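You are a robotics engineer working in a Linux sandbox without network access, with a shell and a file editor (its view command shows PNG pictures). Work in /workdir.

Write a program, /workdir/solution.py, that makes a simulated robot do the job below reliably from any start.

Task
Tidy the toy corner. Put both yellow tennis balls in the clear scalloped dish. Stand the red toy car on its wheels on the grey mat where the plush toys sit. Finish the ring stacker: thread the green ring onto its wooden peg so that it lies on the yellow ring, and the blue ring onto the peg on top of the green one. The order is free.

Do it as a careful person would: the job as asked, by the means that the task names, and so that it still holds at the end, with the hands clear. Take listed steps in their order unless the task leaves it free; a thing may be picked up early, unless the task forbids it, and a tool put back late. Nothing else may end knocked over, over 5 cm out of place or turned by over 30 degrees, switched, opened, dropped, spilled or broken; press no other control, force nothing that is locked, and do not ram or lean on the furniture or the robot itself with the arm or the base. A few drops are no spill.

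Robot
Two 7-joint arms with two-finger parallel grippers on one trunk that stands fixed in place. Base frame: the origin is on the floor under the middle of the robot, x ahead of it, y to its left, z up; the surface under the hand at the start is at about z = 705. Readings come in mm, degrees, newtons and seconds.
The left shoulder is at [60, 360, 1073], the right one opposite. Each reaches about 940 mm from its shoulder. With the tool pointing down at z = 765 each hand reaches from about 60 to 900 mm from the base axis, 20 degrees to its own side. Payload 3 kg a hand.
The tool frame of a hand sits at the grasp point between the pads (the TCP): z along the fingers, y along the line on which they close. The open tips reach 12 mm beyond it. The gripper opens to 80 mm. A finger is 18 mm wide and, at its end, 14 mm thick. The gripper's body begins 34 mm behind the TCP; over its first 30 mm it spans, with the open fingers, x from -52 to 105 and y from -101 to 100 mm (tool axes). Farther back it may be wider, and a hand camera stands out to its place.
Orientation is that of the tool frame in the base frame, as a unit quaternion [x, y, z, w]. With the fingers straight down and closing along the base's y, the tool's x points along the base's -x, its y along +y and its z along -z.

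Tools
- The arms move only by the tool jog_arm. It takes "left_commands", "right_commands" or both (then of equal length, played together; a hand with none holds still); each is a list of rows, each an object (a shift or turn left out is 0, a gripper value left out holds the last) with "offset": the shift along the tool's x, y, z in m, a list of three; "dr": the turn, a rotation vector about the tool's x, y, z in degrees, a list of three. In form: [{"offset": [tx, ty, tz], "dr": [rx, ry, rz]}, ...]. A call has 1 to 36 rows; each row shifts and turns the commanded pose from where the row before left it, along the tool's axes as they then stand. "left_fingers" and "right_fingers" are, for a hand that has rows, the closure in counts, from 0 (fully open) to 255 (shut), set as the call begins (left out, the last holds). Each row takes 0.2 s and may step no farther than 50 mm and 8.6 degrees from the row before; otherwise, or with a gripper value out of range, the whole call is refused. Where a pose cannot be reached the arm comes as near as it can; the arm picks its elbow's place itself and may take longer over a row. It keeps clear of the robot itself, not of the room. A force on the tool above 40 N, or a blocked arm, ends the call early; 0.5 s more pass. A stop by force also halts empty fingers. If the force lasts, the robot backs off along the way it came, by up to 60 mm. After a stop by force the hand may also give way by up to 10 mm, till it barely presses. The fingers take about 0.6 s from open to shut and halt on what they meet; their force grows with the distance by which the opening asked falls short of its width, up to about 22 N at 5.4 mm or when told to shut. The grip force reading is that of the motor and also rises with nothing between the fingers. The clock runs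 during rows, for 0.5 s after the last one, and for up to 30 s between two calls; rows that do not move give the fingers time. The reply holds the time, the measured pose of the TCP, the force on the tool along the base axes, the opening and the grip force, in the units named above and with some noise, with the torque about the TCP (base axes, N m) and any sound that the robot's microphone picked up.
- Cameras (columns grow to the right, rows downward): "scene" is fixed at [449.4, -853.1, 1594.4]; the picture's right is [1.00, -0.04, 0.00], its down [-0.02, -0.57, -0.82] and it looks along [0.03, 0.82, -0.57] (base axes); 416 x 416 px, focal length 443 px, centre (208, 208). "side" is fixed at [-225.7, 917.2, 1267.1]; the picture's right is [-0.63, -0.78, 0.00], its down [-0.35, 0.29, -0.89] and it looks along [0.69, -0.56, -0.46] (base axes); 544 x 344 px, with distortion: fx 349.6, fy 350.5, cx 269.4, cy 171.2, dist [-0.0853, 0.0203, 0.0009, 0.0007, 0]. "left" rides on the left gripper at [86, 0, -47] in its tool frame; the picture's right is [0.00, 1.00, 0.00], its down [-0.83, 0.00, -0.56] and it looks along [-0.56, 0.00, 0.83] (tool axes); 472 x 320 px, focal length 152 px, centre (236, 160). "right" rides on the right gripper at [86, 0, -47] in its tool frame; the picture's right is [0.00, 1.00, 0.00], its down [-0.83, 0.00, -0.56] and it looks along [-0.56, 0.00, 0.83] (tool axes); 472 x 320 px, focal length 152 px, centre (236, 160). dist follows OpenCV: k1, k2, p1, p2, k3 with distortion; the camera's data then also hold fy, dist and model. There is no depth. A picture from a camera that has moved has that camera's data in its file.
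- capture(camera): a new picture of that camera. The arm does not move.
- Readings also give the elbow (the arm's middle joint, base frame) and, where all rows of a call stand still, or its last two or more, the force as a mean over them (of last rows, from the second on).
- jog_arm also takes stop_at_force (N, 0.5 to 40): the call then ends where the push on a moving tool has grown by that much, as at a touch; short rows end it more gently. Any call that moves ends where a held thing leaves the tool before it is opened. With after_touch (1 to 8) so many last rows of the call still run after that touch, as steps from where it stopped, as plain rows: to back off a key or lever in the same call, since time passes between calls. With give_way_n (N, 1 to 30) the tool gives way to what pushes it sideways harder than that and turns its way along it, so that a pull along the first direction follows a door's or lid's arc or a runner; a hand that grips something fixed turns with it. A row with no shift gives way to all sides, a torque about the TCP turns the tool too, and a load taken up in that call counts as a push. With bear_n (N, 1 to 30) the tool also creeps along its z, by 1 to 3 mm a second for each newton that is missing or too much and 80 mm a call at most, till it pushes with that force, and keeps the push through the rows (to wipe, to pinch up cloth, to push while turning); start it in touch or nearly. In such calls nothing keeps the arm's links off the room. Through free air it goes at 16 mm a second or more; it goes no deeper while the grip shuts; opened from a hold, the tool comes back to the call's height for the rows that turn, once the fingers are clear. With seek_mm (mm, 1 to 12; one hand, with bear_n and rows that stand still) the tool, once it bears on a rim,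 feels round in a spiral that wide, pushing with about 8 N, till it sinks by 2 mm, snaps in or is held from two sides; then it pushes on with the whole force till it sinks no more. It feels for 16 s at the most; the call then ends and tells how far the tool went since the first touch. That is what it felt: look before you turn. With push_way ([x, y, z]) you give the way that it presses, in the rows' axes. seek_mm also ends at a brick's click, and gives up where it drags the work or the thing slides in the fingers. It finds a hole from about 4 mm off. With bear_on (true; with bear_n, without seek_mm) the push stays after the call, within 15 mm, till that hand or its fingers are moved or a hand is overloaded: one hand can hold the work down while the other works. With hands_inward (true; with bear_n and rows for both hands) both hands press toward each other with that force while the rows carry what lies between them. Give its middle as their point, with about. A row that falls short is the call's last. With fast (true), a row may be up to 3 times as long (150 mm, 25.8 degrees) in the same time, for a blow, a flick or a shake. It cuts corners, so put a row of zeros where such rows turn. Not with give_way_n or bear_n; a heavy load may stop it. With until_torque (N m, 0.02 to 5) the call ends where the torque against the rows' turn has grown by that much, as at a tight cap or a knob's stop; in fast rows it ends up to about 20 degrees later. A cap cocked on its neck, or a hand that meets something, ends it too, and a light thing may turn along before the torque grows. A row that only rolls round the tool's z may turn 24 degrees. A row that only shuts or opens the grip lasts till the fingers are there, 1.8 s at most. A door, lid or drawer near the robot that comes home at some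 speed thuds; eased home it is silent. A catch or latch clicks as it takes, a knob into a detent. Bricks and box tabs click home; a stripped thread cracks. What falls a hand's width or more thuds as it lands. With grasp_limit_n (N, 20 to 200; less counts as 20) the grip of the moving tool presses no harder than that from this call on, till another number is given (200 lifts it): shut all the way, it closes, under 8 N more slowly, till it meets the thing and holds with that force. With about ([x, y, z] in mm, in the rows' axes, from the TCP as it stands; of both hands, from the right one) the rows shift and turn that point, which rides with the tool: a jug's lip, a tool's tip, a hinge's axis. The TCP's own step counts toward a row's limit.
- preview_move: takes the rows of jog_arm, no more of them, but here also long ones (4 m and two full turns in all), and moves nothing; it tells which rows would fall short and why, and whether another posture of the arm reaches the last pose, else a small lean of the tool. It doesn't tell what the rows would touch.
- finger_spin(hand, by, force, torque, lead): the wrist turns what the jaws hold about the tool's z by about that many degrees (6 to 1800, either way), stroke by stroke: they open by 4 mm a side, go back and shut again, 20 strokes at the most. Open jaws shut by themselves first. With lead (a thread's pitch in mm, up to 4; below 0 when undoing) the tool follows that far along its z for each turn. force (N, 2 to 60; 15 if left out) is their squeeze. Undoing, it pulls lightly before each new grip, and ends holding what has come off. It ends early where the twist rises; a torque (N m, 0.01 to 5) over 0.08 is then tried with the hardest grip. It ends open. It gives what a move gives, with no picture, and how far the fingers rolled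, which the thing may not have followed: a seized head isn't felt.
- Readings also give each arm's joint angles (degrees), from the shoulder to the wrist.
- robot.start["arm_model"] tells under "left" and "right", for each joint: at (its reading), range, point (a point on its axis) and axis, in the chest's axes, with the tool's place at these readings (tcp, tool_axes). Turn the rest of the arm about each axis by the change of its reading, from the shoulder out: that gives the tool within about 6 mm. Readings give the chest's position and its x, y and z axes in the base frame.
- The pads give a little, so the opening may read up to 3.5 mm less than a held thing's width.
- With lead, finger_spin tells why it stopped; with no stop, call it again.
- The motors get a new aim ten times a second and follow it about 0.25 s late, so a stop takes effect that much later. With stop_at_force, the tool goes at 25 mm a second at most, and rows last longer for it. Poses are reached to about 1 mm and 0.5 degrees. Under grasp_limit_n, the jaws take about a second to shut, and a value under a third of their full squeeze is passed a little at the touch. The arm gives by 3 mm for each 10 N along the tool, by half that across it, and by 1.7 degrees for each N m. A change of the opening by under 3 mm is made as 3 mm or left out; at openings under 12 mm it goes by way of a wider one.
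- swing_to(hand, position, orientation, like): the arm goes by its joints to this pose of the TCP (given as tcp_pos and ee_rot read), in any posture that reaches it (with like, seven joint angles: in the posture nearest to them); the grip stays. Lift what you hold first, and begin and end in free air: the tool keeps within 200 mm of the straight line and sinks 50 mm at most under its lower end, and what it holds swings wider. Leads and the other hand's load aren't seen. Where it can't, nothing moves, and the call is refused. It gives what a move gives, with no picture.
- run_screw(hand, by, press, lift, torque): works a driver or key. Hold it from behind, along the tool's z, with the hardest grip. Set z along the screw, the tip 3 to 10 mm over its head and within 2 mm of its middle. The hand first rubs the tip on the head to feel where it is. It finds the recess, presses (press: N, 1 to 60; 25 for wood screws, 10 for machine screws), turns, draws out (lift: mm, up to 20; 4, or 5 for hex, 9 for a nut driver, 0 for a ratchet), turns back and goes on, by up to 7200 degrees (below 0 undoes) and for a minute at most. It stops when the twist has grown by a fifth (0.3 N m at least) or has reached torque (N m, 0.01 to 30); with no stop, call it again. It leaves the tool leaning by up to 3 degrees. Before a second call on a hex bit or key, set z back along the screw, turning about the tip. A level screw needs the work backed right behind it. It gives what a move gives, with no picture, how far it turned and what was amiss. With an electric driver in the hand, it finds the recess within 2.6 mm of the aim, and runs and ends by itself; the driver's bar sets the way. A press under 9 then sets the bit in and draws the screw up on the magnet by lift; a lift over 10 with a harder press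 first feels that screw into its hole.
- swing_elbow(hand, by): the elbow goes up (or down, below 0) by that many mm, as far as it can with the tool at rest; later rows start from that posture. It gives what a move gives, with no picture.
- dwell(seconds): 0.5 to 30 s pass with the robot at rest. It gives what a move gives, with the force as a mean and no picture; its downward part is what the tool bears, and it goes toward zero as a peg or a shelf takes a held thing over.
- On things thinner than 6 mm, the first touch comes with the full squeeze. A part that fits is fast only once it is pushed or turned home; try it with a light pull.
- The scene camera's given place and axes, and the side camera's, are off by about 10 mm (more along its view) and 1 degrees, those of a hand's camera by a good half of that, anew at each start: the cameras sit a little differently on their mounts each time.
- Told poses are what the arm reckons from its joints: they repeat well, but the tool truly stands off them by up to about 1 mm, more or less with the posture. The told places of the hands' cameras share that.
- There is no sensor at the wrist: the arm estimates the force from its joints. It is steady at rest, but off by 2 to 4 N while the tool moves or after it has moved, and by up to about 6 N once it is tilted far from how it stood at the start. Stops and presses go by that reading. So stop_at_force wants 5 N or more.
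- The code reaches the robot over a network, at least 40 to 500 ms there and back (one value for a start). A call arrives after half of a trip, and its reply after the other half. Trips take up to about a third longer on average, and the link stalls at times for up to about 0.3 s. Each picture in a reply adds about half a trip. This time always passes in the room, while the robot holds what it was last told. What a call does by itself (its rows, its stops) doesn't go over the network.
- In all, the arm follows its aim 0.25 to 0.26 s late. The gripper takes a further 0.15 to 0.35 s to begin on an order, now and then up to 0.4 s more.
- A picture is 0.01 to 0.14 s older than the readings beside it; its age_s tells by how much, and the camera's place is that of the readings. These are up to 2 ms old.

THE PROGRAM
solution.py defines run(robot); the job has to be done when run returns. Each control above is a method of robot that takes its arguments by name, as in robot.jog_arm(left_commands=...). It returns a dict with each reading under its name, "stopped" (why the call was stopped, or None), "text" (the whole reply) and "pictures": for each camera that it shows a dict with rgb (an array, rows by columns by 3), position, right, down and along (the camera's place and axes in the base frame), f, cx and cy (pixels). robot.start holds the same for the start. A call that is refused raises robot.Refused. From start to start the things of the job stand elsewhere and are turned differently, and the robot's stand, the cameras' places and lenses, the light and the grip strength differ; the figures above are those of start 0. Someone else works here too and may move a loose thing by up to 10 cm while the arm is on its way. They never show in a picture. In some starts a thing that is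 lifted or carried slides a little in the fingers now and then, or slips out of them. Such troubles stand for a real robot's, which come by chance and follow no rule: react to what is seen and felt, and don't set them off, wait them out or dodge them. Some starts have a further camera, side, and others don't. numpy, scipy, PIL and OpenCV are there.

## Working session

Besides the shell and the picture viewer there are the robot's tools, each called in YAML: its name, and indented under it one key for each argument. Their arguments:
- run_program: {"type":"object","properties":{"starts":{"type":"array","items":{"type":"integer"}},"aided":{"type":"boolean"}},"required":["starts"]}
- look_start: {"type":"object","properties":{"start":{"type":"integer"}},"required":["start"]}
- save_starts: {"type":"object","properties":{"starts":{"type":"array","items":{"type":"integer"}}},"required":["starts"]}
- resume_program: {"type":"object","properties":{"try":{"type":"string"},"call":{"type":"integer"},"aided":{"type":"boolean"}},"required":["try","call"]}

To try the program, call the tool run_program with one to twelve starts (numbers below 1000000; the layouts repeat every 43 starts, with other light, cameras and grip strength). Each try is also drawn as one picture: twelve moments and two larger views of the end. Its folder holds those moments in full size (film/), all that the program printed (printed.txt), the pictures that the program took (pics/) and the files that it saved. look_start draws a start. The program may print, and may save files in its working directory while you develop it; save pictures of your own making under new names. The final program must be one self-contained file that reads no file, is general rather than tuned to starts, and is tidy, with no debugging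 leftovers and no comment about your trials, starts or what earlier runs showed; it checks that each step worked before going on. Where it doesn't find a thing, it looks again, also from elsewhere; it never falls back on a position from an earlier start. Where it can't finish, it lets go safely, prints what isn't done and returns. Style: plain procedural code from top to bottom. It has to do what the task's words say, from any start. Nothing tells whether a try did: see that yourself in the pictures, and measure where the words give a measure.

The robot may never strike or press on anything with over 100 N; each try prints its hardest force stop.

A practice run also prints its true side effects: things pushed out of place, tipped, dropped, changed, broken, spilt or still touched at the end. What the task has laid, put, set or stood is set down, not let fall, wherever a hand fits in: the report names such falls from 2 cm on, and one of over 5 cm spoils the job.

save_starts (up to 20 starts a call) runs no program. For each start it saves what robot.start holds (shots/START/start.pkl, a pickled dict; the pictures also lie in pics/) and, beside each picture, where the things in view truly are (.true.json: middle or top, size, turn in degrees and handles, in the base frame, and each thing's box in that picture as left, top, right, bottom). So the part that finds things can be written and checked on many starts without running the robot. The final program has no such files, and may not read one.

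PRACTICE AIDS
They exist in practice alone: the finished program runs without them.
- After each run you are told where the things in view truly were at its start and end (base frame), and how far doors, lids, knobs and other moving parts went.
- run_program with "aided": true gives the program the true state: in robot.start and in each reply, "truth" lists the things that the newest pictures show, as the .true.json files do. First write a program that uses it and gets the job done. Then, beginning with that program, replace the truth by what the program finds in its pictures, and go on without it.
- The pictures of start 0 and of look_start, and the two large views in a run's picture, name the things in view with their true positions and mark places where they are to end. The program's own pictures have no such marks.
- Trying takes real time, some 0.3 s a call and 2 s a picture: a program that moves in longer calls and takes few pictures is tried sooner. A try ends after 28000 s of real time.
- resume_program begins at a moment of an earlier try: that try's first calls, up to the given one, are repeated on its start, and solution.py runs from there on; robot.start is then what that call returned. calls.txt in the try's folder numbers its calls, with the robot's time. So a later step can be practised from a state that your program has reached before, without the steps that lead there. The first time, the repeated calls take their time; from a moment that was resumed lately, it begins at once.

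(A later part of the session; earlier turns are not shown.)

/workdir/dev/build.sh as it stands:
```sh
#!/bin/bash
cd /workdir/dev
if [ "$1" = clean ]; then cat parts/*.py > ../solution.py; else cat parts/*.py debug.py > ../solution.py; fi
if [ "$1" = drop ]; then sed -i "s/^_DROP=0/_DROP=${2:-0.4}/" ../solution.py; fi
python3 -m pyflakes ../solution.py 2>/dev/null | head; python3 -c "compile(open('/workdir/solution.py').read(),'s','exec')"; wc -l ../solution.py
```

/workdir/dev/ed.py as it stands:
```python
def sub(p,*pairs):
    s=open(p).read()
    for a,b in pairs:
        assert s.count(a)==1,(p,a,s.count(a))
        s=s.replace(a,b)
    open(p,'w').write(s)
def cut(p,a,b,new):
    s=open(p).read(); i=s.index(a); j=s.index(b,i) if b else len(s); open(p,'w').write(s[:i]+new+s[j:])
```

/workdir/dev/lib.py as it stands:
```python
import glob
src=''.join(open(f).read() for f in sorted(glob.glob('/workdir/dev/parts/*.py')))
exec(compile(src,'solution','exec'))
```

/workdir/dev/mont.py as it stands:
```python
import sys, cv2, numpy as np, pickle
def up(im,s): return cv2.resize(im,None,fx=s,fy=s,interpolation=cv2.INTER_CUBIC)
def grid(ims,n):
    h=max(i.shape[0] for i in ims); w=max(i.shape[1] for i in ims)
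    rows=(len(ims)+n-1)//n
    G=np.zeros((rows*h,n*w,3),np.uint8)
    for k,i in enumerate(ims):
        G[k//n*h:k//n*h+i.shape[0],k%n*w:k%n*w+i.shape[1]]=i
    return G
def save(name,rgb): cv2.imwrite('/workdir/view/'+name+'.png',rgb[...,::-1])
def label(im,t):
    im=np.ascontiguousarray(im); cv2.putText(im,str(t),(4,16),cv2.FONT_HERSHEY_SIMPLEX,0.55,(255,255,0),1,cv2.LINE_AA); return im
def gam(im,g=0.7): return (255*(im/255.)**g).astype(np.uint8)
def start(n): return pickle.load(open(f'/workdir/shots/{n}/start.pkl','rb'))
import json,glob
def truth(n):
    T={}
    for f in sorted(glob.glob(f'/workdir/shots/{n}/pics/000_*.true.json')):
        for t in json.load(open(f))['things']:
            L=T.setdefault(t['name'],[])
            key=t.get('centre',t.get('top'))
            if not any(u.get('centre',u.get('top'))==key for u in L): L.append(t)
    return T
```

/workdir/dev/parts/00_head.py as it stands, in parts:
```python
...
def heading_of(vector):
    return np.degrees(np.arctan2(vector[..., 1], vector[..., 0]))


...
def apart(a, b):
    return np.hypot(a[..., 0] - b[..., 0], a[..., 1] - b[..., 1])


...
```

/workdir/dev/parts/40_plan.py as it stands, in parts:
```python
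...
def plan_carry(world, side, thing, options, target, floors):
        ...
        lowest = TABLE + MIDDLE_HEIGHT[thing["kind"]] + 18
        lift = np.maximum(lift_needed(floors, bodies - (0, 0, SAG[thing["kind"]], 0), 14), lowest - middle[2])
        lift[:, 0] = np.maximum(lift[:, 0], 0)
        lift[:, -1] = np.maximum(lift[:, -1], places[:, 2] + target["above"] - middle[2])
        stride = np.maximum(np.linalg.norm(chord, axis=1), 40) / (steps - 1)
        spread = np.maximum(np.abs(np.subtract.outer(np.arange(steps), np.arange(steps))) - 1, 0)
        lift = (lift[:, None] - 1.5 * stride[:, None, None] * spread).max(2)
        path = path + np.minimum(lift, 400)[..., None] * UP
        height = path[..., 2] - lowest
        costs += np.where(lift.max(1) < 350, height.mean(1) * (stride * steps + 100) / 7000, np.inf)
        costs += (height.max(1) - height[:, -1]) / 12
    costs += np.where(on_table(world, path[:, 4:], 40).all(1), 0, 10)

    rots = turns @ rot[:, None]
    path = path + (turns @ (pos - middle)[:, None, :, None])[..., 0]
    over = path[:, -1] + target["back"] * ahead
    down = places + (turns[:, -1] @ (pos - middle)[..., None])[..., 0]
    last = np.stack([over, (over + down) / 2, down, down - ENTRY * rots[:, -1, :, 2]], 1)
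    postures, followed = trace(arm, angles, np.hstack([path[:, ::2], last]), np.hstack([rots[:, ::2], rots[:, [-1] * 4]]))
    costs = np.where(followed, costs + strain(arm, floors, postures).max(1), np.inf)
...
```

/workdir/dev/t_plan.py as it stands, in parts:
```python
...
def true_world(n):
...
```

```bash
cd /workdir/dev; python3 - <<'E'
from ed import *
sub('parts/40_plan.py',
 ("""        height = path[..., 2] - lowest
        costs += np.where(lift.max(1) < 350, height.mean(1) * (stride * steps + 100) / 7000, np.inf)
        costs += (height.max(1) - height[:, -1]) / 12
""","""        costs += np.where(lift.max(1) < 350, (path[..., 2] - lowest).mean(1) * (stride * steps + 100) / 7000, np.inf)
        costs += (path[..., 2].max(1) - places[:, 2] - target["above"]) / 15
"""))
E
(python3 t_plan.py 1 2 3 13 7 & python3 t_plan.py 15 16 17 18 9; wait) | sort -n; ./build.sh; grep -n "^_DROP" ../solution.py
```

```text
1 9s ca:r place c4 L43 t8 z18 | gr:r place c5 L44 t56 z158 | bl:r place c4 L44 t0 z158 | ba:l place c4 L15 t3 z45 | ba:l place c6 L15 t0 z45
2 7s ca:l place c14 L49 t0 z18 | gr:l place c5 L44 t0 z158 | bl:l place c4 L44 t0 z158 | ba:l place c4 L15 t0 z45 | ba:l place c8 L15 t0 z63
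3 7s ca:l place c5 L49 t11 z18 | gr:l place c5 L44 t-18 z158 | bl:r place c4 L44 t0 z158 | ba:l place c5 L45 t0 z45 | ba:l place c9 L45 t0 z52
7 12s ca:r drag112 c21 L30 t-47 z0 | ca:r shift492 c34 L0 t-72 z49 | ca:l place c3 L0 t-5 z18 | gr:r place c6 L44 t75 z158 | bl:r place c4 L44 t-27 z158 | ba:l place c4 L45 t0 z45 | ba:r place c6 L0 t0 z48
9 12s ca:r drag102 c27 L38 t58 z0 | ca:r shift321 c28 L24 t0 z18 | ca:l place c3 L24 t10 z18 | gr:r place c5 L44 t0 z158 | bl:r place c4 L44 t0 z158 | ba:l place c4 L0 t0 z45 | ba:l place c5 L0 t30 z45
13 13s ca:r shift429 c23 L24 t-25 z18 | ca:l place c10 L0 t-4 z70 | gr:r place c5 L44 t-29 z158 | bl:r place c3 L44 t0 z158 | ba:l place c3 L15 t2 z45 | ba:r place c7 L30 t0 z48
15 8s ca:r place c12 L35 t87 z18 | gr:r place c4 L44 t6 z158 | bl:r place c3 L44 t0 z158 | ba:l place c4 L15 t-23 z45 | ba:r place c7 L0 t0 z63
16 14s ca:r drag89 c30 L30 t-92 z0 | ca:r shift456 c31 L12 t-56 z58 | ca:l place c5 L35 t-127 z21 | gr:r place c4 L44 t0 z158 | bl:r place c10 L44 t-16 z158 | ba:l place c4 L45 t0 z45 | ba:r place c7 L0 t0 z48
17 7s ca:l drag116 c21 L30 t81 z0 | ca:l place c3 L43 t0 z18 | gr:l place c4 L44 t0 z158 | bl:r place c3 L44 t0 z158 | ba:l place c3 L0 t0 z45 | ba:r place c8 L15 t-24 z45
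18 9s ca:r drag91 c18 L30 t-40 z0 | ca:r place c6 L43 t28 z18 | gr:r place c5 L44 t-42 z158 | bl:r place c5 L44 t0 z158 | ba:l place c3 L0 t0 z45 | ba:r place c8 L0 t-44 z60
1525 ../solution.py
1438:_DROP=0
```

run_program:
  starts: [20,21,22,23,24,25,26,27,28,29]

```text
start 20: the program ran to its end; ended at 315 s after 147 calls; force stops 0; side effects: none; picture: runs/011_start20/film.png
truly, at the start (base frame, mm): tennis ball middle [641.0, 257.0, 738.0], turned -173.0 degrees; clear scalloped dish middle [613.0, 21.0, 720.0], turned 16.0 degrees; tennis ball middle [385.0, 255.0, 738.0], turned 35.0 degrees; toy car middle [890.0, -249.0, 736.0], turned -90.0 degrees; grey top top [915.0, 308.0, 705.0], turned -90.0 degrees; green stacking ring middle [424.0, -247.0, 714.0], turned 9.0 degrees; ring stacker middle [723.0, -291.0, 776.0], turned -12.0 degrees; blue stacking ring middle [581.0, -291.0, 714.0], turned -102.0 degrees; yellow stacking ring middle [723.0, -291.0, 766.0], turned -12.0 degrees; orange stacking ring middle [723.0, -291.0, 748.0], turned -12.0 degrees; red stacking ring middle [723.0, -291.0, 730.0], turned -12.0 degrees; red cube block middle [680.0, -490.0, 721.0], turned -90.0 degrees; blue cylinder block middle [658.0, -543.0, 724.0], turned -73.0 degrees; shape sorter lid middle [813.0, -565.0, 794.0], turned to -0.0 degrees (shut 0.0, open 115.0); yellow triangle block middle [685.0, -593.0, 724.0], turned -56.0 degrees; front wheels of the red toy car middle [890.0, -285.0, 721.0], turned to 0.0 degrees (shut 0.0, open 360.0)
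truly, at the end (base frame, mm): tennis ball middle [658.0, 18.0, 742.0], turned -130.0 degrees; clear scalloped dish middle [613.0, 21.0, 720.0], turned 16.0 degrees; tennis ball middle [574.0, 28.0, 742.0], turned 35.0 degrees; toy car middle [890.0, -249.0, 736.0], turned -90.0 degrees; grey top top [915.0, 308.0, 705.0], turned -90.0 degrees; green stacking ring middle [723.0, -291.0, 784.0], turned 15.0 degrees; ring stacker middle [723.0, -291.0, 776.0], turned -12.0 degrees; blue stacking ring middle [721.0, -292.0, 802.0], turned -101.0 degrees
truly, parts that move: shape sorter lid turns from 0 (shut) to 115 (open) degrees: -0 at the start, -0 to -0 on the way, -0 at the end; front wheels of the red toy car turns from 0 (shut) to 360 (open) degrees: 0 at the start, 0 to 0 on the way, 0 at the end; rear wheels of the red toy car turns from 0 (shut) to 360 (open) degrees: 0 at the start, 0 to 0 on the way, 0 at the end
t38 plan_pick car@[ 891. -249.  736.] NONE (0.3s)
t47 approach car FAILED (2.3s)
t47 plan_pick car@[ 890. -249.  737.] NONE (0.3s)
t47 approach car FAILED (1.8s)
t47 plan_pick car@[ 890. -249.  737.] NONE (0.3s)
t58 approach car FAILED (1.8s)
t58 plan_pick car@[ 890. -249.  737.] NONE (0.3s)
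t67 approach car FAILED (1.8s)
t126 grasp blue right place False (0.2s)
t234 plan_pick car@[ 890. -249.  737.] NONE (0.3s)
t246 approach car FAILED (2.7s)
t246 plan_pick car@[ 890. -249.  737.] NONE (0.3s)
t249 approach car FAILED (2.0s)
t249 plan_pick car@[ 890. -249.  737.] NONE (0.3s)
t252 approach car FAILED (1.7s)
t252 plan_pick car@[ 890. -249.  737.] NONE (0.3s)
t255 approach car FAILED (2.0s)
t255 plan_pick car@[ 890. -249.  737.] NONE (0.3s)
t265 approach car FAILED (2.1s)
t265 plan_pick car@[ 890. -249.  737.] NONE (0.3s)
t269 approach car FAILED (2.0s)
t269 plan_pick car@[ 890. -249.  737.] NONE (0.3s)
t272 approach car FAILED (2.0s)
t272 plan_pick car@[ 890. -248.  736.] NONE (0.3s)
t276 approach car FAILED (2.1s)
t276 plan_pick car@[ 890. -248.  736.] NONE (0.3s)
t284 approach car FAILED (2.1s)
t284 plan_pick car@[ 890. -248.  736.] NONE (0.3s)
t291 approach car FAILED (1.7s)
t291 plan_pick car@[ 890. -248.  736.] NONE (0.3s)
t295 approach car FAILED (1.9s)
t295 plan_pick car@[ 890. -248.  736.] NONE (0.3s)
t300 approach car FAILED (1.9s)
Not done: the red car is not on the mat
end t314 pics 46 cpu 89

start 21: the program ran to its end; ended at 320 s after 132 calls; force stops 0; side effects: none; picture: runs/011_start21/film.png
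truly, at the start (base frame, mm): tennis ball middle [603.0, 565.0, 738.0], turned -48.0 degrees; clear scalloped dish middle [653.0, 263.0, 720.0], turned 50.0 degrees; tennis ball middle [384.0, 640.0, 738.0], turned 171.0 degrees; toy car middle [951.0, 223.0, 736.0], turned -71.0 degrees; grey top top [865.0, 659.0, 705.0], turned -90.0 degrees; green stacking ring middle [288.0, 92.0, 714.0], turned 159.0 degrees; ring stacker middle [650.0, -7.0, 776.0], turned -90.0 degrees; blue stacking ring middle [480.0, -67.0, 714.0], turned -90.0 degrees; yellow stacking ring middle [650.0, -7.0, 766.0], turned -90.0 degrees; orange stacking ring middle [650.0, -7.0, 748.0], turned -90.0 degrees; red stacking ring middle [650.0, -7.0, 730.0], turned -90.0 degrees
truly, at the end (base frame, mm): tennis ball middle [657.0, 291.0, 742.0], turned -48.0 degrees; clear scalloped dish middle [653.0, 263.0, 720.0], turned 50.0 degrees; tennis ball middle [639.0, 213.0, 742.0], turned 157.0 degrees; toy car middle [817.0, 587.0, 736.0], turned 17.0 degrees; grey top top [865.0, 659.0, 705.0], turned -90.0 degrees; green stacking ring middle [651.0, -8.0, 784.0], turned -137.0 degrees; ring stacker middle [650.0, -7.0, 776.0], turned -90.0 degrees; blue stacking ring middle [651.0, -7.0, 802.0], turned -89.0 degrees; glockenspiel mallet middle [512.0, -470.0, 713.0], turned -90.0 degrees; toy glockenspiel middle [600.0, -470.0, 718.0], turned -90.0 degrees
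truly, parts that move: shape sorter lid turns from 0 (shut) to 115 (open) degrees: -0 at the start, -0 to -0 on the way, -0 at the end; left birch drawer slides from 0 (shut) to 304 (open) mm: 0 at the start, 0 to 0 on the way, 0 at the end; rear wheels of the red toy car turns from 0 (shut) to 360 (open) degrees: -0 at the start, -0.5 to 0.1 on the way, -0.5 at the end; front wheels of the red toy car turns from 0 (shut) to 360 (open) degrees: -0 at the start, -167.7 to -0 on the way, -167.6 at the end
end t320 pics 38 cpu 67

start 22: the program ran to its end; ended at 317 s after 133 calls; force stops 0; side effects: none; picture: runs/011_start22/film.png
truly, at the start (base frame, mm): tennis ball middle [583.0, 201.0, 738.0], turned 13.0 degrees; clear scalloped dish middle [566.0, -28.0, 720.0], turned 3.0 degrees; tennis ball middle [340.0, 274.0, 738.0], turned 144.0 degrees; toy car middle [790.0, -23.0, 736.0], turned -157.0 degrees; grey top top [915.0, 208.0, 705.0], turned -90.0 degrees; green stacking ring middle [408.0, -386.0, 714.0], turned -108.0 degrees; ring stacker middle [854.0, -316.0, 776.0], turned -146.0 degrees; blue stacking ring middle [656.0, -403.0, 714.0], turned -45.0 degrees; front wheels of the red toy car middle [757.0, -37.0, 721.0], turned to -0.0 degrees (shut 0.0, open 360.0); rear wheels of the red toy car middle [823.0, -9.0, 721.0], turned to -0.0 degrees (shut 0.0, open 360.0)
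truly, at the end (base frame, mm): tennis ball middle [563.0, 9.0, 742.0], turned 13.0 degrees; clear scalloped dish middle [566.0, -28.0, 720.0], turned 3.0 degrees; tennis ball middle [563.0, -73.0, 742.0], turned 124.0 degrees; toy car middle [856.0, 136.0, 736.0], turned -156.0 degrees; grey top top [915.0, 208.0, 705.0], turned -90.0 degrees; green stacking ring middle [855.0, -315.0, 784.0], turned -73.0 degrees; ring stacker middle [854.0, -316.0, 776.0], turned -146.0 degrees; blue stacking ring middle [854.0, -317.0, 802.0], turned -12.0 degrees
truly, parts that move: front wheels of the red toy car turns from 0 (shut) to 360 (open) degrees: -0 at the start, -0 to 289.1 on the way, 287.3 at the end; rear wheels of the red toy car turns from 0 (shut) to 360 (open) degrees: -0 at the start, -0 to 293.5 on the way, 292.7 at the end; left birch drawer slides from 0 (shut) to 304 (open) mm: 0 at the start, 0 to 0 on the way, 0 at the end; shape sorter lid turns from 0 (shut) to 115 (open) degrees: -0 at the start, -0 to -0 on the way, -0 at the end; top grey drawer slides from 0 (shut) to 296 (open) mm: 0 at the start, 0 to 0 on the way, 0 at the end; middle grey drawer slides from 0 (shut) to 296 (open) mm: 0 at the start, 0 to 0 on the way, 0 at the end
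t60 grasp car left place False (0.1s)
end t317 pics 37 cpu 66

start 23: the program ran to its end; ended at 340 s after 148 calls; force stops 0; side effects: none; picture: runs/011_start23/film.png
truly, at the start (base frame, mm): tennis ball middle [585.0, 290.0, 738.0], turned 12.0 degrees; clear scalloped dish middle [500.0, 83.0, 720.0], turned -90.0 degrees; tennis ball middle [316.0, 214.0, 738.0], turned -118.0 degrees; toy car middle [794.0, -23.0, 736.0], turned 98.0 degrees; grey top top [865.0, 208.0, 705.0], turned -90.0 degrees; green stacking ring middle [424.0, -296.0, 714.0], turned -32.0 degrees; ring stacker middle [568.0, -317.0, 776.0], turned -171.0 degrees; blue stacking ring middle [525.0, -164.0, 714.0], turned -127.0 degrees; yellow stacking ring middle [568.0, -317.0, 766.0], turned -171.0 degrees; orange stacking ring middle [568.0, -317.0, 748.0], turned -171.0 degrees; red stacking ring middle [568.0, -317.0, 730.0], turned -171.0 degrees; red cube block middle [630.0, -590.0, 721.0], turned -90.0 degrees; front wheels of the red toy car middle [789.0, 13.0, 721.0], turned to 0.0 degrees (shut 0.0, open 360.0); blue cylinder block middle [608.0, -643.0, 724.0], turned -73.0 degrees; shape sorter lid middle [763.0, -665.0, 794.0], turned to -0.0 degrees (shut 0.0, open 115.0); rear wheels of the red toy car middle [799.0, -59.0, 721.0], turned to 0.0 degrees (shut 0.0, open 360.0)
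truly, at the end (base frame, mm): tennis ball middle [538.0, 60.0, 742.0], turned 35.0 degrees; clear scalloped dish middle [500.0, 83.0, 720.0], turned -90.0 degrees; tennis ball middle [472.0, 110.0, 742.0], turned -118.0 degrees; toy car middle [758.0, 129.0, 736.0], turned 33.0 degrees; grey top top [865.0, 208.0, 705.0], turned -90.0 degrees; green stacking ring middle [569.0, -318.0, 784.0], turned -32.0 degrees; ring stacker middle [568.0, -317.0, 776.0], turned -171.0 degrees; blue stacking ring middle [568.0, -317.0, 802.0], turned -127.0 degrees; yellow stacking ring middle [568.0, -317.0, 766.0], turned -171.0 degrees; orange stacking ring middle [568.0, -317.0, 748.0], turned -171.0 degrees
truly, parts that move: front wheels of the red toy car turns from 0 (shut) to 360 (open) degrees: 0 at the start, -138 to 111.4 on the way, 111.4 at the end; shape sorter lid turns from 0 (shut) to 115 (open) degrees: -0 at the start, -0 to -0 on the way, -0 at the end; rear wheels of the red toy car turns from 0 (shut) to 360 (open) degrees: 0 at the start, -162.5 to 0 on the way, -158.3 at the end
t66 grasp car left place False (0.3s)
end t339 pics 37 cpu 62

start 24: the program ran to its end; ended at 264 s after 124 calls; force stops 0; side effects: none; picture: runs/011_start24/film.png
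truly, at the start (base frame, mm): tennis ball middle [660.0, 299.0, 738.0], turned 80.0 degrees; clear scalloped dish middle [550.0, 10.0, 720.0], turned -90.0 degrees; tennis ball middle [376.0, -8.0, 738.0], turned 68.0 degrees; toy car middle [832.0, -125.0, 736.0], turned 80.0 degrees; grey top top [915.0, 208.0, 705.0], turned -90.0 degrees; green stacking ring middle [358.0, -330.0, 714.0], turned 123.0 degrees; ring stacker middle [636.0, -200.0, 776.0], turned -99.0 degrees; blue stacking ring middle [611.0, -402.0, 714.0], turned 154.0 degrees; yellow stacking ring middle [636.0, -200.0, 766.0], turned -99.0 degrees; orange stacking ring middle [636.0, -200.0, 748.0], turned -99.0 degrees; red stacking ring middle [636.0, -200.0, 730.0], turned -99.0 degrees
truly, at the end (base frame, mm): tennis ball middle [602.0, 36.0, 742.0], turned 153.0 degrees; clear scalloped dish middle [550.0, 10.0, 720.0], turned -90.0 degrees; tennis ball middle [513.0, -3.0, 742.0], turned 69.0 degrees; toy car middle [807.0, 94.0, 736.0], turned 57.0 degrees; grey top top [915.0, 208.0, 705.0], turned -90.0 degrees; green stacking ring middle [637.0, -197.0, 784.0], turned 111.0 degrees; ring stacker middle [637.0, -199.0, 776.0], turned -99.0 degrees; blue stacking ring middle [637.0, -198.0, 802.0], turned 135.0 degrees
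truly, parts that move: shape sorter lid turns from 0 (shut) to 115 (open) degrees: -0 at the start, -0 to -0 on the way, -0 at the end; rear wheels of the red toy car turns from 0 (shut) to 360 (open) degrees: 0 at the start, -0.8 to 320.9 on the way, 320.9 at the end; front wheels of the red toy car turns from 0 (shut) to 360 (open) degrees: 0 at the start, -0.4 to 429.6 on the way, 429.6 at the end
end t264 pics 32 cpu 53

start 25: the program ran to its end; ended at 341 s after 137 calls; force stops 0; side effects: none; picture: runs/011_start25/film.png
truly, at the start (base frame, mm): tennis ball middle [591.0, 355.0, 738.0], turned 44.0 degrees; clear scalloped dish middle [550.0, 137.0, 720.0], turned -90.0 degrees; tennis ball middle [393.0, 356.0, 738.0], turned -88.0 degrees; toy car middle [894.0, -17.0, 736.0], turned -59.0 degrees; grey top top [915.0, 309.0, 705.0], turned -90.0 degrees; green stacking ring middle [362.0, -218.0, 714.0], turned 14.0 degrees; ring stacker middle [694.0, -204.0, 776.0], turned -35.0 degrees; blue stacking ring middle [550.0, -290.0, 714.0], turned -140.0 degrees; yellow stacking ring middle [694.0, -204.0, 766.0], turned -35.0 degrees; orange stacking ring middle [694.0, -204.0, 748.0], turned -35.0 degrees; red stacking ring middle [694.0, -204.0, 730.0], turned -35.0 degrees
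truly, at the end (base frame, mm): tennis ball middle [557.0, 163.0, 742.0], turned 44.0 degrees; clear scalloped dish middle [550.0, 137.0, 720.0], turned -90.0 degrees; tennis ball middle [545.0, 79.0, 742.0], turned -132.0 degrees; toy car middle [855.0, 234.0, 736.0], turned -134.0 degrees; grey top top [915.0, 309.0, 705.0], turned -90.0 degrees; green stacking ring middle [695.0, -204.0, 784.0], turned 18.0 degrees; ring stacker middle [694.0, -204.0, 776.0], turned -35.0 degrees; blue stacking ring middle [694.0, -204.0, 802.0], turned -141.0 degrees
truly, parts that move: shape sorter lid turns from 0 (shut) to 115 (open) degrees: -0 at the start, -0 to -0 on the way, -0 at the end; rear wheels of the red toy car turns from 0 (shut) to 360 (open) degrees: -0 at the start, -1.8 to -0 on the way, -1.8 at the end; front wheels of the red toy car turns from 0 (shut) to 360 (open) degrees: -0 at the start, -34.5 to -0 on the way, -34.5 at the end
end t341 pics 37 cpu 67

start 26: the program ran to its end; ended at 314 s after 139 calls; force stops 0; side effects: none; picture: runs/011_start26/film.png
truly, at the start (base frame, mm): tennis ball middle [608.0, 639.0, 738.0], turned -165.0 degrees; clear scalloped dish middle [500.0, 377.0, 720.0], turned -90.0 degrees; tennis ball middle [243.0, 559.0, 738.0], turned 114.0 degrees; toy car middle [937.0, 234.0, 736.0], turned -166.0 degrees; grey top top [865.0, 559.0, 705.0], turned -90.0 degrees; green stacking ring middle [251.0, 53.0, 714.0], turned 104.0 degrees; ring stacker middle [798.0, 20.0, 776.0], turned -80.0 degrees; blue stacking ring middle [532.0, 80.0, 714.0], turned 58.0 degrees; yellow stacking ring middle [798.0, 20.0, 766.0], turned -80.0 degrees; orange stacking ring middle [798.0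, 20.0, 748.0], turned -80.0 degrees; red stacking ring middle [798.0, 20.0, 730.0], turned -80.0 degrees; red cube block middle [630.0, -240.0, 721.0], turned -90.0 degrees; shape sorter lid middle [763.0, -315.0, 794.0], turned to -0.0 degrees (shut 0.0, open 115.0); blue cylinder block middle [608.0, -293.0, 724.0], turned -73.0 degrees
truly, at the end (base frame, mm): tennis ball middle [540.0, 334.0, 742.0], turned -164.0 degrees; clear scalloped dish middle [500.0, 377.0, 720.0], turned -90.0 degrees; tennis ball middle [469.0, 382.0, 742.0], turned 114.0 degrees; toy car middle [813.0, 484.0, 736.0], turned -169.0 degrees; grey top top [865.0, 559.0, 705.0], turned -90.0 degrees; green stacking ring middle [799.0, 20.0, 784.0], turned 10.0 degrees; ring stacker middle [798.0, 20.0, 776.0], turned -80.0 degrees; blue stacking ring middle [798.0, 20.0, 802.0], turned 38.0 degrees; glockenspiel mallet middle [512.0, -570.0, 713.0], turned -90.0 degrees
truly, parts that move: shape sorter lid turns from 0 (shut) to 115 (open) degrees: -0 at the start, -0 to -0 on the way, -0 at the end; front wheels of the red toy car turns from 0 (shut) to 360 (open) degrees: 0 at the start, -0.9 to 1.8 on the way, -0.8 at the end; rear wheels of the red toy car turns from 0 (shut) to 360 (open) degrees: 0 at the start, -3.2 to 304.4 on the way, 304.4 at the end; music box drum turns from 0 (shut) to 360 (open) degrees: 0 at the start, 0 to 0 on the way, 0 at the end
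t183 STOP jog_arm blue z83 the held thing left the tool; the commanded pose i
t183 carry place None (3.1s)
end t314 pics 42 cpu 72

start 27: the program ran to its end; ended at 358 s after 157 calls; force stops 0; side effects: none; picture: runs/011_start27/film.png
truly, at the start (base frame, mm): tennis ball middle [704.0, 239.0, 738.0], turned 25.0 degrees; clear scalloped dish middle [635.0, -55.0, 720.0], turned -24.0 degrees; tennis ball middle [407.0, 322.0, 738.0], turned -144.0 degrees; toy car middle [877.0, -44.0, 736.0], turned -138.0 degrees; grey top top [965.0, 208.0, 705.0], turned -90.0 degrees; green stacking ring middle [419.0, -348.0, 714.0], turned -82.0 degrees; ring stacker middle [920.0, -382.0, 776.0], turned -124.0 degrees; blue stacking ring middle [612.0, -374.0, 714.0], turned -50.0 degrees
truly, at the end (base frame, mm): tennis ball middle [679.0, -71.0, 742.0], turned 52.0 degrees; clear scalloped dish middle [635.0, -55.0, 720.0], turned -24.0 degrees; tennis ball middle [612.0, -24.0, 742.0], turned -146.0 degrees; toy car middle [895.0, 166.0, 736.0], turned -169.0 degrees; grey top top [965.0, 208.0, 705.0], turned -90.0 degrees; green stacking ring middle [919.0, -385.0, 784.0], turned -38.0 degrees; ring stacker middle [920.0, -382.0, 776.0], turned -124.0 degrees; blue stacking ring middle [919.0, -382.0, 802.0], turned -19.0 degrees
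truly, parts that move: shape sorter lid turns from 0 (shut) to 115 (open) degrees: -0 at the start, -0 to -0 on the way, -0 at the end; front wheels of the red toy car turns from 0 (shut) to 360 (open) degrees: -0 at the start, -454.2 to 2 on the way, -454 at the end; rear wheels of the red toy car turns from 0 (shut) to 360 (open) degrees: -0 at the start, -459.1 to 0.6 on the way, -458.9 at the end
t110 grasp car left place False (0.2s)
t197 STOP jog_arm green z106 the held thing left the tool; the commanded pose i
t197 lower False z 26.9 (0.5s)
end t358 pics 43 cpu 88

start 28: the program ran to its end; ended at 274 s after 126 calls; force stops 0; side effects: none; picture: runs/011_start28/film.png
truly, at the start (base frame, mm): tennis ball middle [637.0, 666.0, 738.0], turned -17.0 degrees; clear scalloped dish middle [556.0, 363.0, 720.0], turned -170.0 degrees; tennis ball middle [265.0, 700.0, 738.0], turned 94.0 degrees; toy car middle [904.0, 200.0, 736.0], turned -44.0 degrees; grey top top [865.0, 659.0, 705.0], turned -90.0 degrees; green stacking ring middle [383.0, 105.0, 714.0], turned -179.0 degrees; ring stacker middle [659.0, 94.0, 776.0], turned 6.0 degrees; blue stacking ring middle [491.0, 48.0, 714.0], turned -151.0 degrees; yellow stacking ring middle [659.0, 94.0, 766.0], turned 6.0 degrees; orange stacking ring middle [659.0, 94.0, 748.0], turned 6.0 degrees; red stacking ring middle [659.0, 94.0, 730.0], turned 6.0 degrees; red cube block middle [630.0, -140.0, 721.0], turned -90.0 degrees; blue cylinder block middle [608.0, -193.0, 724.0], turned -73.0 degrees; yellow triangle block middle [635.0, -243.0, 724.0], turned -56.0 degrees; shape sorter lid middle [763.0, -215.0, 794.0], turned to -0.0 degrees (shut 0.0, open 115.0)
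truly, at the end (base frame, mm): tennis ball middle [569.0, 390.0, 742.0], turned -17.0 degrees; clear scalloped dish middle [556.0, 363.0, 720.0], turned -170.0 degrees; tennis ball middle [521.0, 327.0, 742.0], turned 124.0 degrees; toy car middle [817.0, 584.0, 736.0], turned -44.0 degrees; grey top top [865.0, 659.0, 705.0], turned -90.0 degrees; green stacking ring middle [660.0, 95.0, 784.0], turned -178.0 degrees; ring stacker middle [659.0, 94.0, 776.0], turned 6.0 degrees; blue stacking ring middle [659.0, 95.0, 802.0], turned -151.0 degrees; glockenspiel mallet middle [512.0, -470.0, 713.0], turned -90.0 degrees; toy glockenspiel middle [600.0, -470.0, 718.0], turned -90.0 degrees
truly, parts that move: shape sorter lid turns from 0 (shut) to 115 (open) degrees: -0 at the start, -0 to -0 on the way, -0 at the end; rear wheels of the red toy car turns from 0 (shut) to 360 (open) degrees: 0 at the start, 0 to 5.1 on the way, 4 at the end; front wheels of the red toy car turns from 0 (shut) to 360 (open) degrees: 0 at the start, 0 to 2.7 on the way, 2.2 at the end; top grey drawer slides from 0 (shut) to 296 (open) mm: 0 at the start, 0 to 0 on the way, 0 at the end; middle grey drawer slides from 0 (shut) to 296 (open) mm: 0 at the start, 0 to 0 on the way, 0 at the end
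t100 grasp green right place False (0.2s)
end t274 pics 36 cpu 64

start 29: the program ran to its end; ended at 351 s after 160 calls; force stops 0; side effects: none; picture: runs/011_start29/film.png
truly, at the start (base frame, mm): tennis ball middle [536.0, 242.0, 738.0], turned -147.0 degrees; clear scalloped dish middle [487.0, -151.0, 720.0], turned 11.0 degrees; tennis ball middle [474.0, 41.0, 738.0], turned 124.0 degrees; toy car middle [900.0, -106.0, 736.0], turned 70.0 degrees; grey top top [865.0, 208.0, 705.0], turned -90.0 degrees; green stacking ring middle [372.0, -384.0, 714.0], turned -123.0 degrees; ring stacker middle [725.0, -394.0, 776.0], turned 16.0 degrees; blue stacking ring middle [527.0, -394.0, 714.0], turned -35.0 degrees; grey plush raccoon middle [1019.0, 176.0, 795.0]; front wheels of the red toy car middle [913.0, -72.0, 721.0], turned to 0.0 degrees (shut 0.0, open 360.0)
truly, at the end (base frame, mm): tennis ball middle [518.0, -137.0, 742.0], turned -147.0 degrees; clear scalloped dish middle [487.0, -151.0, 720.0], turned 11.0 degrees; tennis ball middle [434.0, -152.0, 742.0], turned 124.0 degrees; toy car middle [768.0, 136.0, 736.0], turned 65.0 degrees; grey top top [865.0, 208.0, 705.0], turned -90.0 degrees; green stacking ring middle [725.0, -394.0, 784.0], turned -137.0 degrees; ring stacker middle [725.0, -394.0, 776.0], turned 16.0 degrees; blue stacking ring middle [724.0, -394.0, 802.0], turned -56.0 degrees
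truly, parts that move: front wheels of the red toy car turns from 0 (shut) to 360 (open) degrees: 0 at the start, -218.1 to 333.9 on the way, 332.2 at the end; shape sorter lid turns from 0 (shut) to 115 (open) degrees: -0 at the start, -0 to -0 on the way, -0 at the end; rear wheels of the red toy car turns from 0 (shut) to 360 (open) degrees: 0 at the start, -217.2 to 145 on the way, 143.7 at the end
t65 grasp car right drag False (0.3s)
t68 approach car FAILED (1.6s)
t74 forget car@[ 901. -107.  736.] (0.0s)
t139 STOP jog_arm green z54 the held thing left the tool; the commanded pose i
t139 carry place None (1.3s)
end t351 pics 42 cpu 83
```

View /workdir/runs/011_start20/film.png

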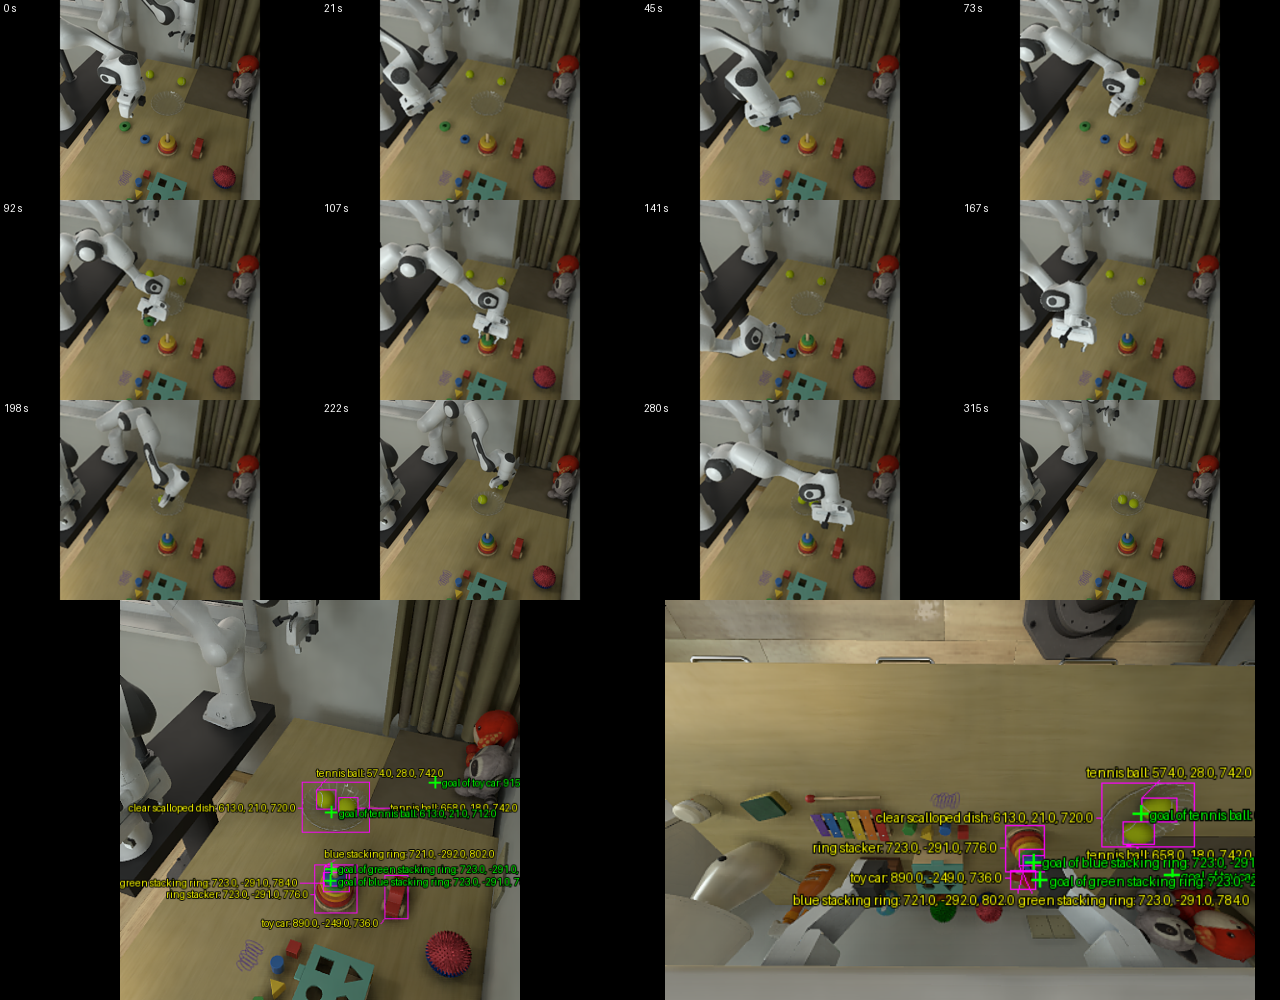

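save_starts:
  starts: [20,21,22,23,24,25,26,27,28,29]

```text
shots/20: start.pkl, pics/000_scene.true.json, pics/000_right.true.json, pics/000_left.true.json, pics/000_side.true.json
shots/21: start.pkl, pics/000_scene.true.json, pics/000_right.true.json, pics/000_left.true.json, pics/000_side.true.json
shots/22: start.pkl, pics/000_scene.true.json, pics/000_right.true.json, pics/000_left.true.json, pics/000_side.true.json
shots/23: start.pkl, pics/000_scene.true.json, pics/000_right.true.json, pics/000_left.true.json, pics/000_side.true.json
shots/24: start.pkl, pics/000_scene.true.json, pics/000_right.true.json, pics/000_left.true.json, pics/000_side.true.json
shots/25: start.pkl, pics/000_scene.true.json, pics/000_right.true.json, pics/000_left.true.json, pics/000_side.true.json
shots/26: start.pkl, pics/000_scene.true.json, pics/000_right.true.json, pics/000_left.true.json, pics/000_side.true.json
shots/27: start.pkl, pics/000_scene.true.json, pics/000_right.true.json, pics/000_left.true.json, pics/000_side.true.json
shots/28: start.pkl, pics/000_scene.true.json, pics/000_right.true.json, pics/000_left.true.json, pics/000_side.true.json
shots/29: start.pkl, pics/000_scene.true.json, pics/000_right.true.json, pics/000_left.true.json, pics/000_side.true.json
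```

```bash
cd /workdir/dev; cat t_cars.py t_none.py; python3 - <<'E'
from t_plan import *
for n in range(30):
    w=true_world(n); c=w['corner']; t=w['things']
    print(n,'corner',c[:2],'car',t['car']['pos'][:2],'rel',(t['car']['pos']-c)[:2],'yaw %.0f'%heading_of(t['car']['rot'][:,0]),'st',(t['stacker']['pos']-c)[:2],'dish',(t['dish']['pos']-c)[:2],'d st %.0f dish %.0f'%(apart(t['car']['pos'],t['stacker']['pos']),apart(t['car']['pos'],t['dish']['pos'])),'gr',(t['green']['pos']-c)[:2],'bl',(t['blue']['pos']-c)[:2])
E
```

```text
from t_plan import *
rng=np.random.default_rng(int(sys.argv[1]))
for n in map(int,sys.argv[2:]):
    w=true_world(n); th=w['things']['car']; p0=th['pos'].copy(); r0=th['rot'].copy(); line=[]; t0=time.time()
    for k in range(4):
        th.update(pos=p0.copy(),rot=turn_z(rng.uniform(0,360)) if k else r0,shifts=0); out='y%.0f:'%heading_of(th['rot'][:,0])
        for tr in range(5):
            p=plan_pick(w,th,0.01)
            if p is None: out+='NONE'; break
            o=p['option']; turn=wrap(heading_of(p['path'][-1][1][:,0])-heading_of(o['rot'][:,0]))
            out+=p['side'][0].upper()+p['use'][0]+'%.0f '%p['cost']
            th['pos']=p['place']; th['rot']=turn_z(turn)@th['rot']
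            if p['use']=='place': break
            th['shifts']+=1
        line.append(out)
    print(n,'%.0fs'%(time.time()-t0),' | '.join(line),flush=True)
from t_plan import *
def explain(w,th):
    fl=floor_maps(w,th); G=grips_for(th['kind'])
    print('car',th['pos'],'yaw',heading_of(th['rot'][:,0]).round(),'corner',w['corner'][:2],'others',[(t['kind'],(t['pos']-th['pos'])[:2].round()) for t in real_things(w) if t is not th and apart(t['pos'],th['pos'])<260])
    for side in HANDS:
        arm=w['arms'][side]; d=th['pos']-arm['points'][0]
        if np.linalg.norm(d)>1020: continue
        print('  ',side,'dist',np.linalg.norm(d).round(),'az',heading_of(d).round())
        for g in G:
            p,R=grip_pose(th,g); i,a=find_postures(arm,p[None],R[None])
            way=p-np.linspace(0,ENTRY,4)[:,None]*R[:,2]
            t=tightness(fl,place_spheres(hand_spheres(g['opening']),way,R)).max()
            wr=np.linalg.norm(p-207*R[:,2]-arm['points'][0])
            if wr<830: print('     ',g['use'],'head',heading_of(R[:,0]).round(),'lean',np.degrees(np.arccos(-R[2,2])).round(),'w',g['widths'][1]-4,'tcp',np.linalg.norm(p-arm['points'][0]).round(),'wrist',wr.round(),'tight',t,'n',len(i),a[:1].round(), strain(arm,fl,a).min() if len(i) else '')
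        print('      options',[(o['grip']['use'],round(o['cost'])) for o in grasp_options(w,side,th,G,fl,0.01)])
if __name__=='__main__':
    w=true_world(int(sys.argv[1])); th=w['things']['car']
    if len(sys.argv)>2: th.update(pos=np.array([float(sys.argv[2]),float(sys.argv[3]),736]),rot=turn_z(float(sys.argv[4])))
    explain(w,th)
0 corner [662. 435.] car [912. 179.] rel [ 250. -256.] yaw -19 st [ -30. -383.] dish [-118. -123.] d st 307 dish 391 gr [-382. -226.] bl [-182. -496.]
1 corner [662. -16.] car [ 771. -117.] rel [ 109. -101.] yaw 64 st [  36. -344.] dish [-137.  -89.] d st 254 dish 246 gr [-372. -284.] bl [-119. -362.]
2 corner [662. 434.] car [896. 246.] rel [ 234. -188.] yaw -128 st [-114. -288.] dish [-120.   -2.] d st 362 dish 400 gr [-369. -345.] bl [-246. -354.]
3 corner [662. 335.] car [920. 219.] rel [ 258. -116.] yaw -152 st [  13. -353.] dish [-162.   72.] d st 341 dish 460 gr [-318. -165.] bl [-162. -226.]
4 corner [712. 185.] car [921. 127.] rel [209. -58.] yaw -94 st [ 176. -381.] dish [ -97. -185.] d st 325 dish 331 gr [-256. -500.] bl [-122. -363.]
5 corner [662. 234.] car [902.  95.] rel [ 240. -139.] yaw 23 st [ 119. -369.] dish [ -14. -136.] d st 260 dish 254 gr [-277. -169.] bl [-132. -343.]
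6 corner [662. 235.] car [941. 192.] rel [279. -43.] yaw 87 st [ 176. -284.] dish [-175.  -76.] d st 262 dish 455 gr [-308. -372.] bl [  20. -377.]
7 corner [712. -16.] car [ 906. -163.] rel [ 194. -147.] yaw 87 st [ 153. -343.] dish [-114.  -63.] d st 200 dish 319 gr [-412. -139.] bl [-175. -358.]
8 corner [662. 334.] car [951. 227.] rel [ 289. -107.] yaw 100 st [ 120. -335.] dish [-162.   20.] d st 284 dish 469 gr [-296. -262.] bl [-176. -154.]
9 corner [712.  84.] car [ 925. -134.] rel [ 213. -218.] yaw -46 st [ -30. -373.] dish [-162. -171.] d st 288 dish 378 gr [-359. -185.] bl [-182. -511.]
10 corner [712. 285.] car [916. 232.] rel [204. -53.] yaw -131 st [ -26. -229.] dish [-162.   82.] d st 290 dish 390 gr [-340. -209.] bl [-147. -334.]
11 corner [712. -16.] car [ 619. -150.] rel [ -93. -134.] yaw 14 st [ 135. -280.] dish [-162.   45.] d st 271 dish 192 gr [-332. -268.] bl [  -4. -334.]
12 corner [762.  34.] car [804.  -6.] rel [ 42. -40.] yaw 129 st [  -2. -352.] dish [-162.   84.] d st 315 dish 239 gr [-396. -134.] bl [  -9. -178.]
13 corner [662. 235.] car [874. -75.] rel [ 212. -310.] yaw -153 st [ -12. -465.] dish [-27. -85.] d st 272 dish 328 gr [-323. -582.] bl [-139. -388.]
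14 corner [662. -16.] car [ 790. -398.] rel [ 128. -382.] yaw 67 st [ -15. -385.] dish [-21. -93.] d st 143 dish 325 gr [-285. -345.] bl [-144. -332.]
15 corner [712. -16.] car [ 896. -395.] rel [ 184. -379.] yaw -59 st [ -55. -379.] dish [-88. -87.] d st 239 dish 399 gr [-382. -274.] bl [-182. -478.]
16 corner [712. -16.] car [ 894. -140.] rel [ 182. -124.] yaw -67 st [ -14. -341.] dish [-15.  -7.] d st 292 dish 229 gr [-311. -165.] bl [ -67. -191.]
17 corner [712.  84.] car [879.  49.] rel [167. -35.] yaw -118 st [-146. -223.] dish [-162.  102.] d st 365 dish 356 gr [-296. -272.] bl [ -55. -358.]
18 corner [662. -15.] car [ 877. -349.] rel [ 215. -334.] yaw 85 st [ -12. -463.] dish [-162. -183.] d st 261 dish 406 gr [-324. -353.] bl [-142. -387.]
19 corner [662. 235.] car [931. 183.] rel [269. -52.] yaw 62 st [  16. -388.] dish [ 18. -98.] d st 421 dish 255 gr [-328. -304.] bl [-140. -300.]
20 corner [712.  84.] car [ 890. -249.] rel [ 178. -333.] yaw -90 st [  11. -375.] dish [-99. -63.] d st 172 dish 387 gr [-288. -331.] bl [-131. -375.]
21 corner [662. 435.] car [951. 223.] rel [ 289. -212.] yaw -71 st [ -12. -442.] dish [  -9. -172.] d st 379 dish 301 gr [-374. -343.] bl [-182. -502.]
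22 corner [712. -16.] car [790. -23.] rel [78. -7.] yaw -157 st [ 142. -300.] dish [-146.  -12.] d st 300 dish 224 gr [-304. -370.] bl [ -56. -387.]
23 corner [662. -16.] car [794. -23.] rel [132.  -7.] yaw 98 st [ -94. -301.] dish [-162.   99.] d st 371 dish 313 gr [-238. -280.] bl [-137. -148.]
24 corner [712. -16.] car [ 832. -125.] rel [ 120. -109.] yaw 80 st [ -76. -184.] dish [-162.   26.] d st 210 dish 313 gr [-354. -314.] bl [-101. -386.]
25 corner [712.  85.] car [894. -17.] rel [ 182. -102.] yaw -59 st [ -18. -289.] dish [-162.   52.] d st 274 dish 377 gr [-350. -303.] bl [-162. -375.]
26 corner [662. 335.] car [937. 234.] rel [ 275. -101.] yaw -166 st [ 136. -315.] dish [-162.   42.] d st 255 dish 460 gr [-411. -282.] bl [-130. -255.]
27 corner [762. -16.] car [877. -44.] rel [115. -28.] yaw -138 st [ 158. -366.] dish [-127.  -39.] d st 341 dish 242 gr [-343. -332.] bl [-150. -358.]
28 corner [662. 435.] car [904. 200.] rel [ 242. -235.] yaw -44 st [  -3. -341.] dish [-106.  -72.] d st 267 dish 384 gr [-279. -330.] bl [-171. -387.]
29 corner [662. -16.] car [ 900. -106.] rel [238. -90.] yaw 70 st [  63. -378.] dish [-175. -135.] d st 337 dish 415 gr [-290. -368.] bl [-135. -378.]
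```

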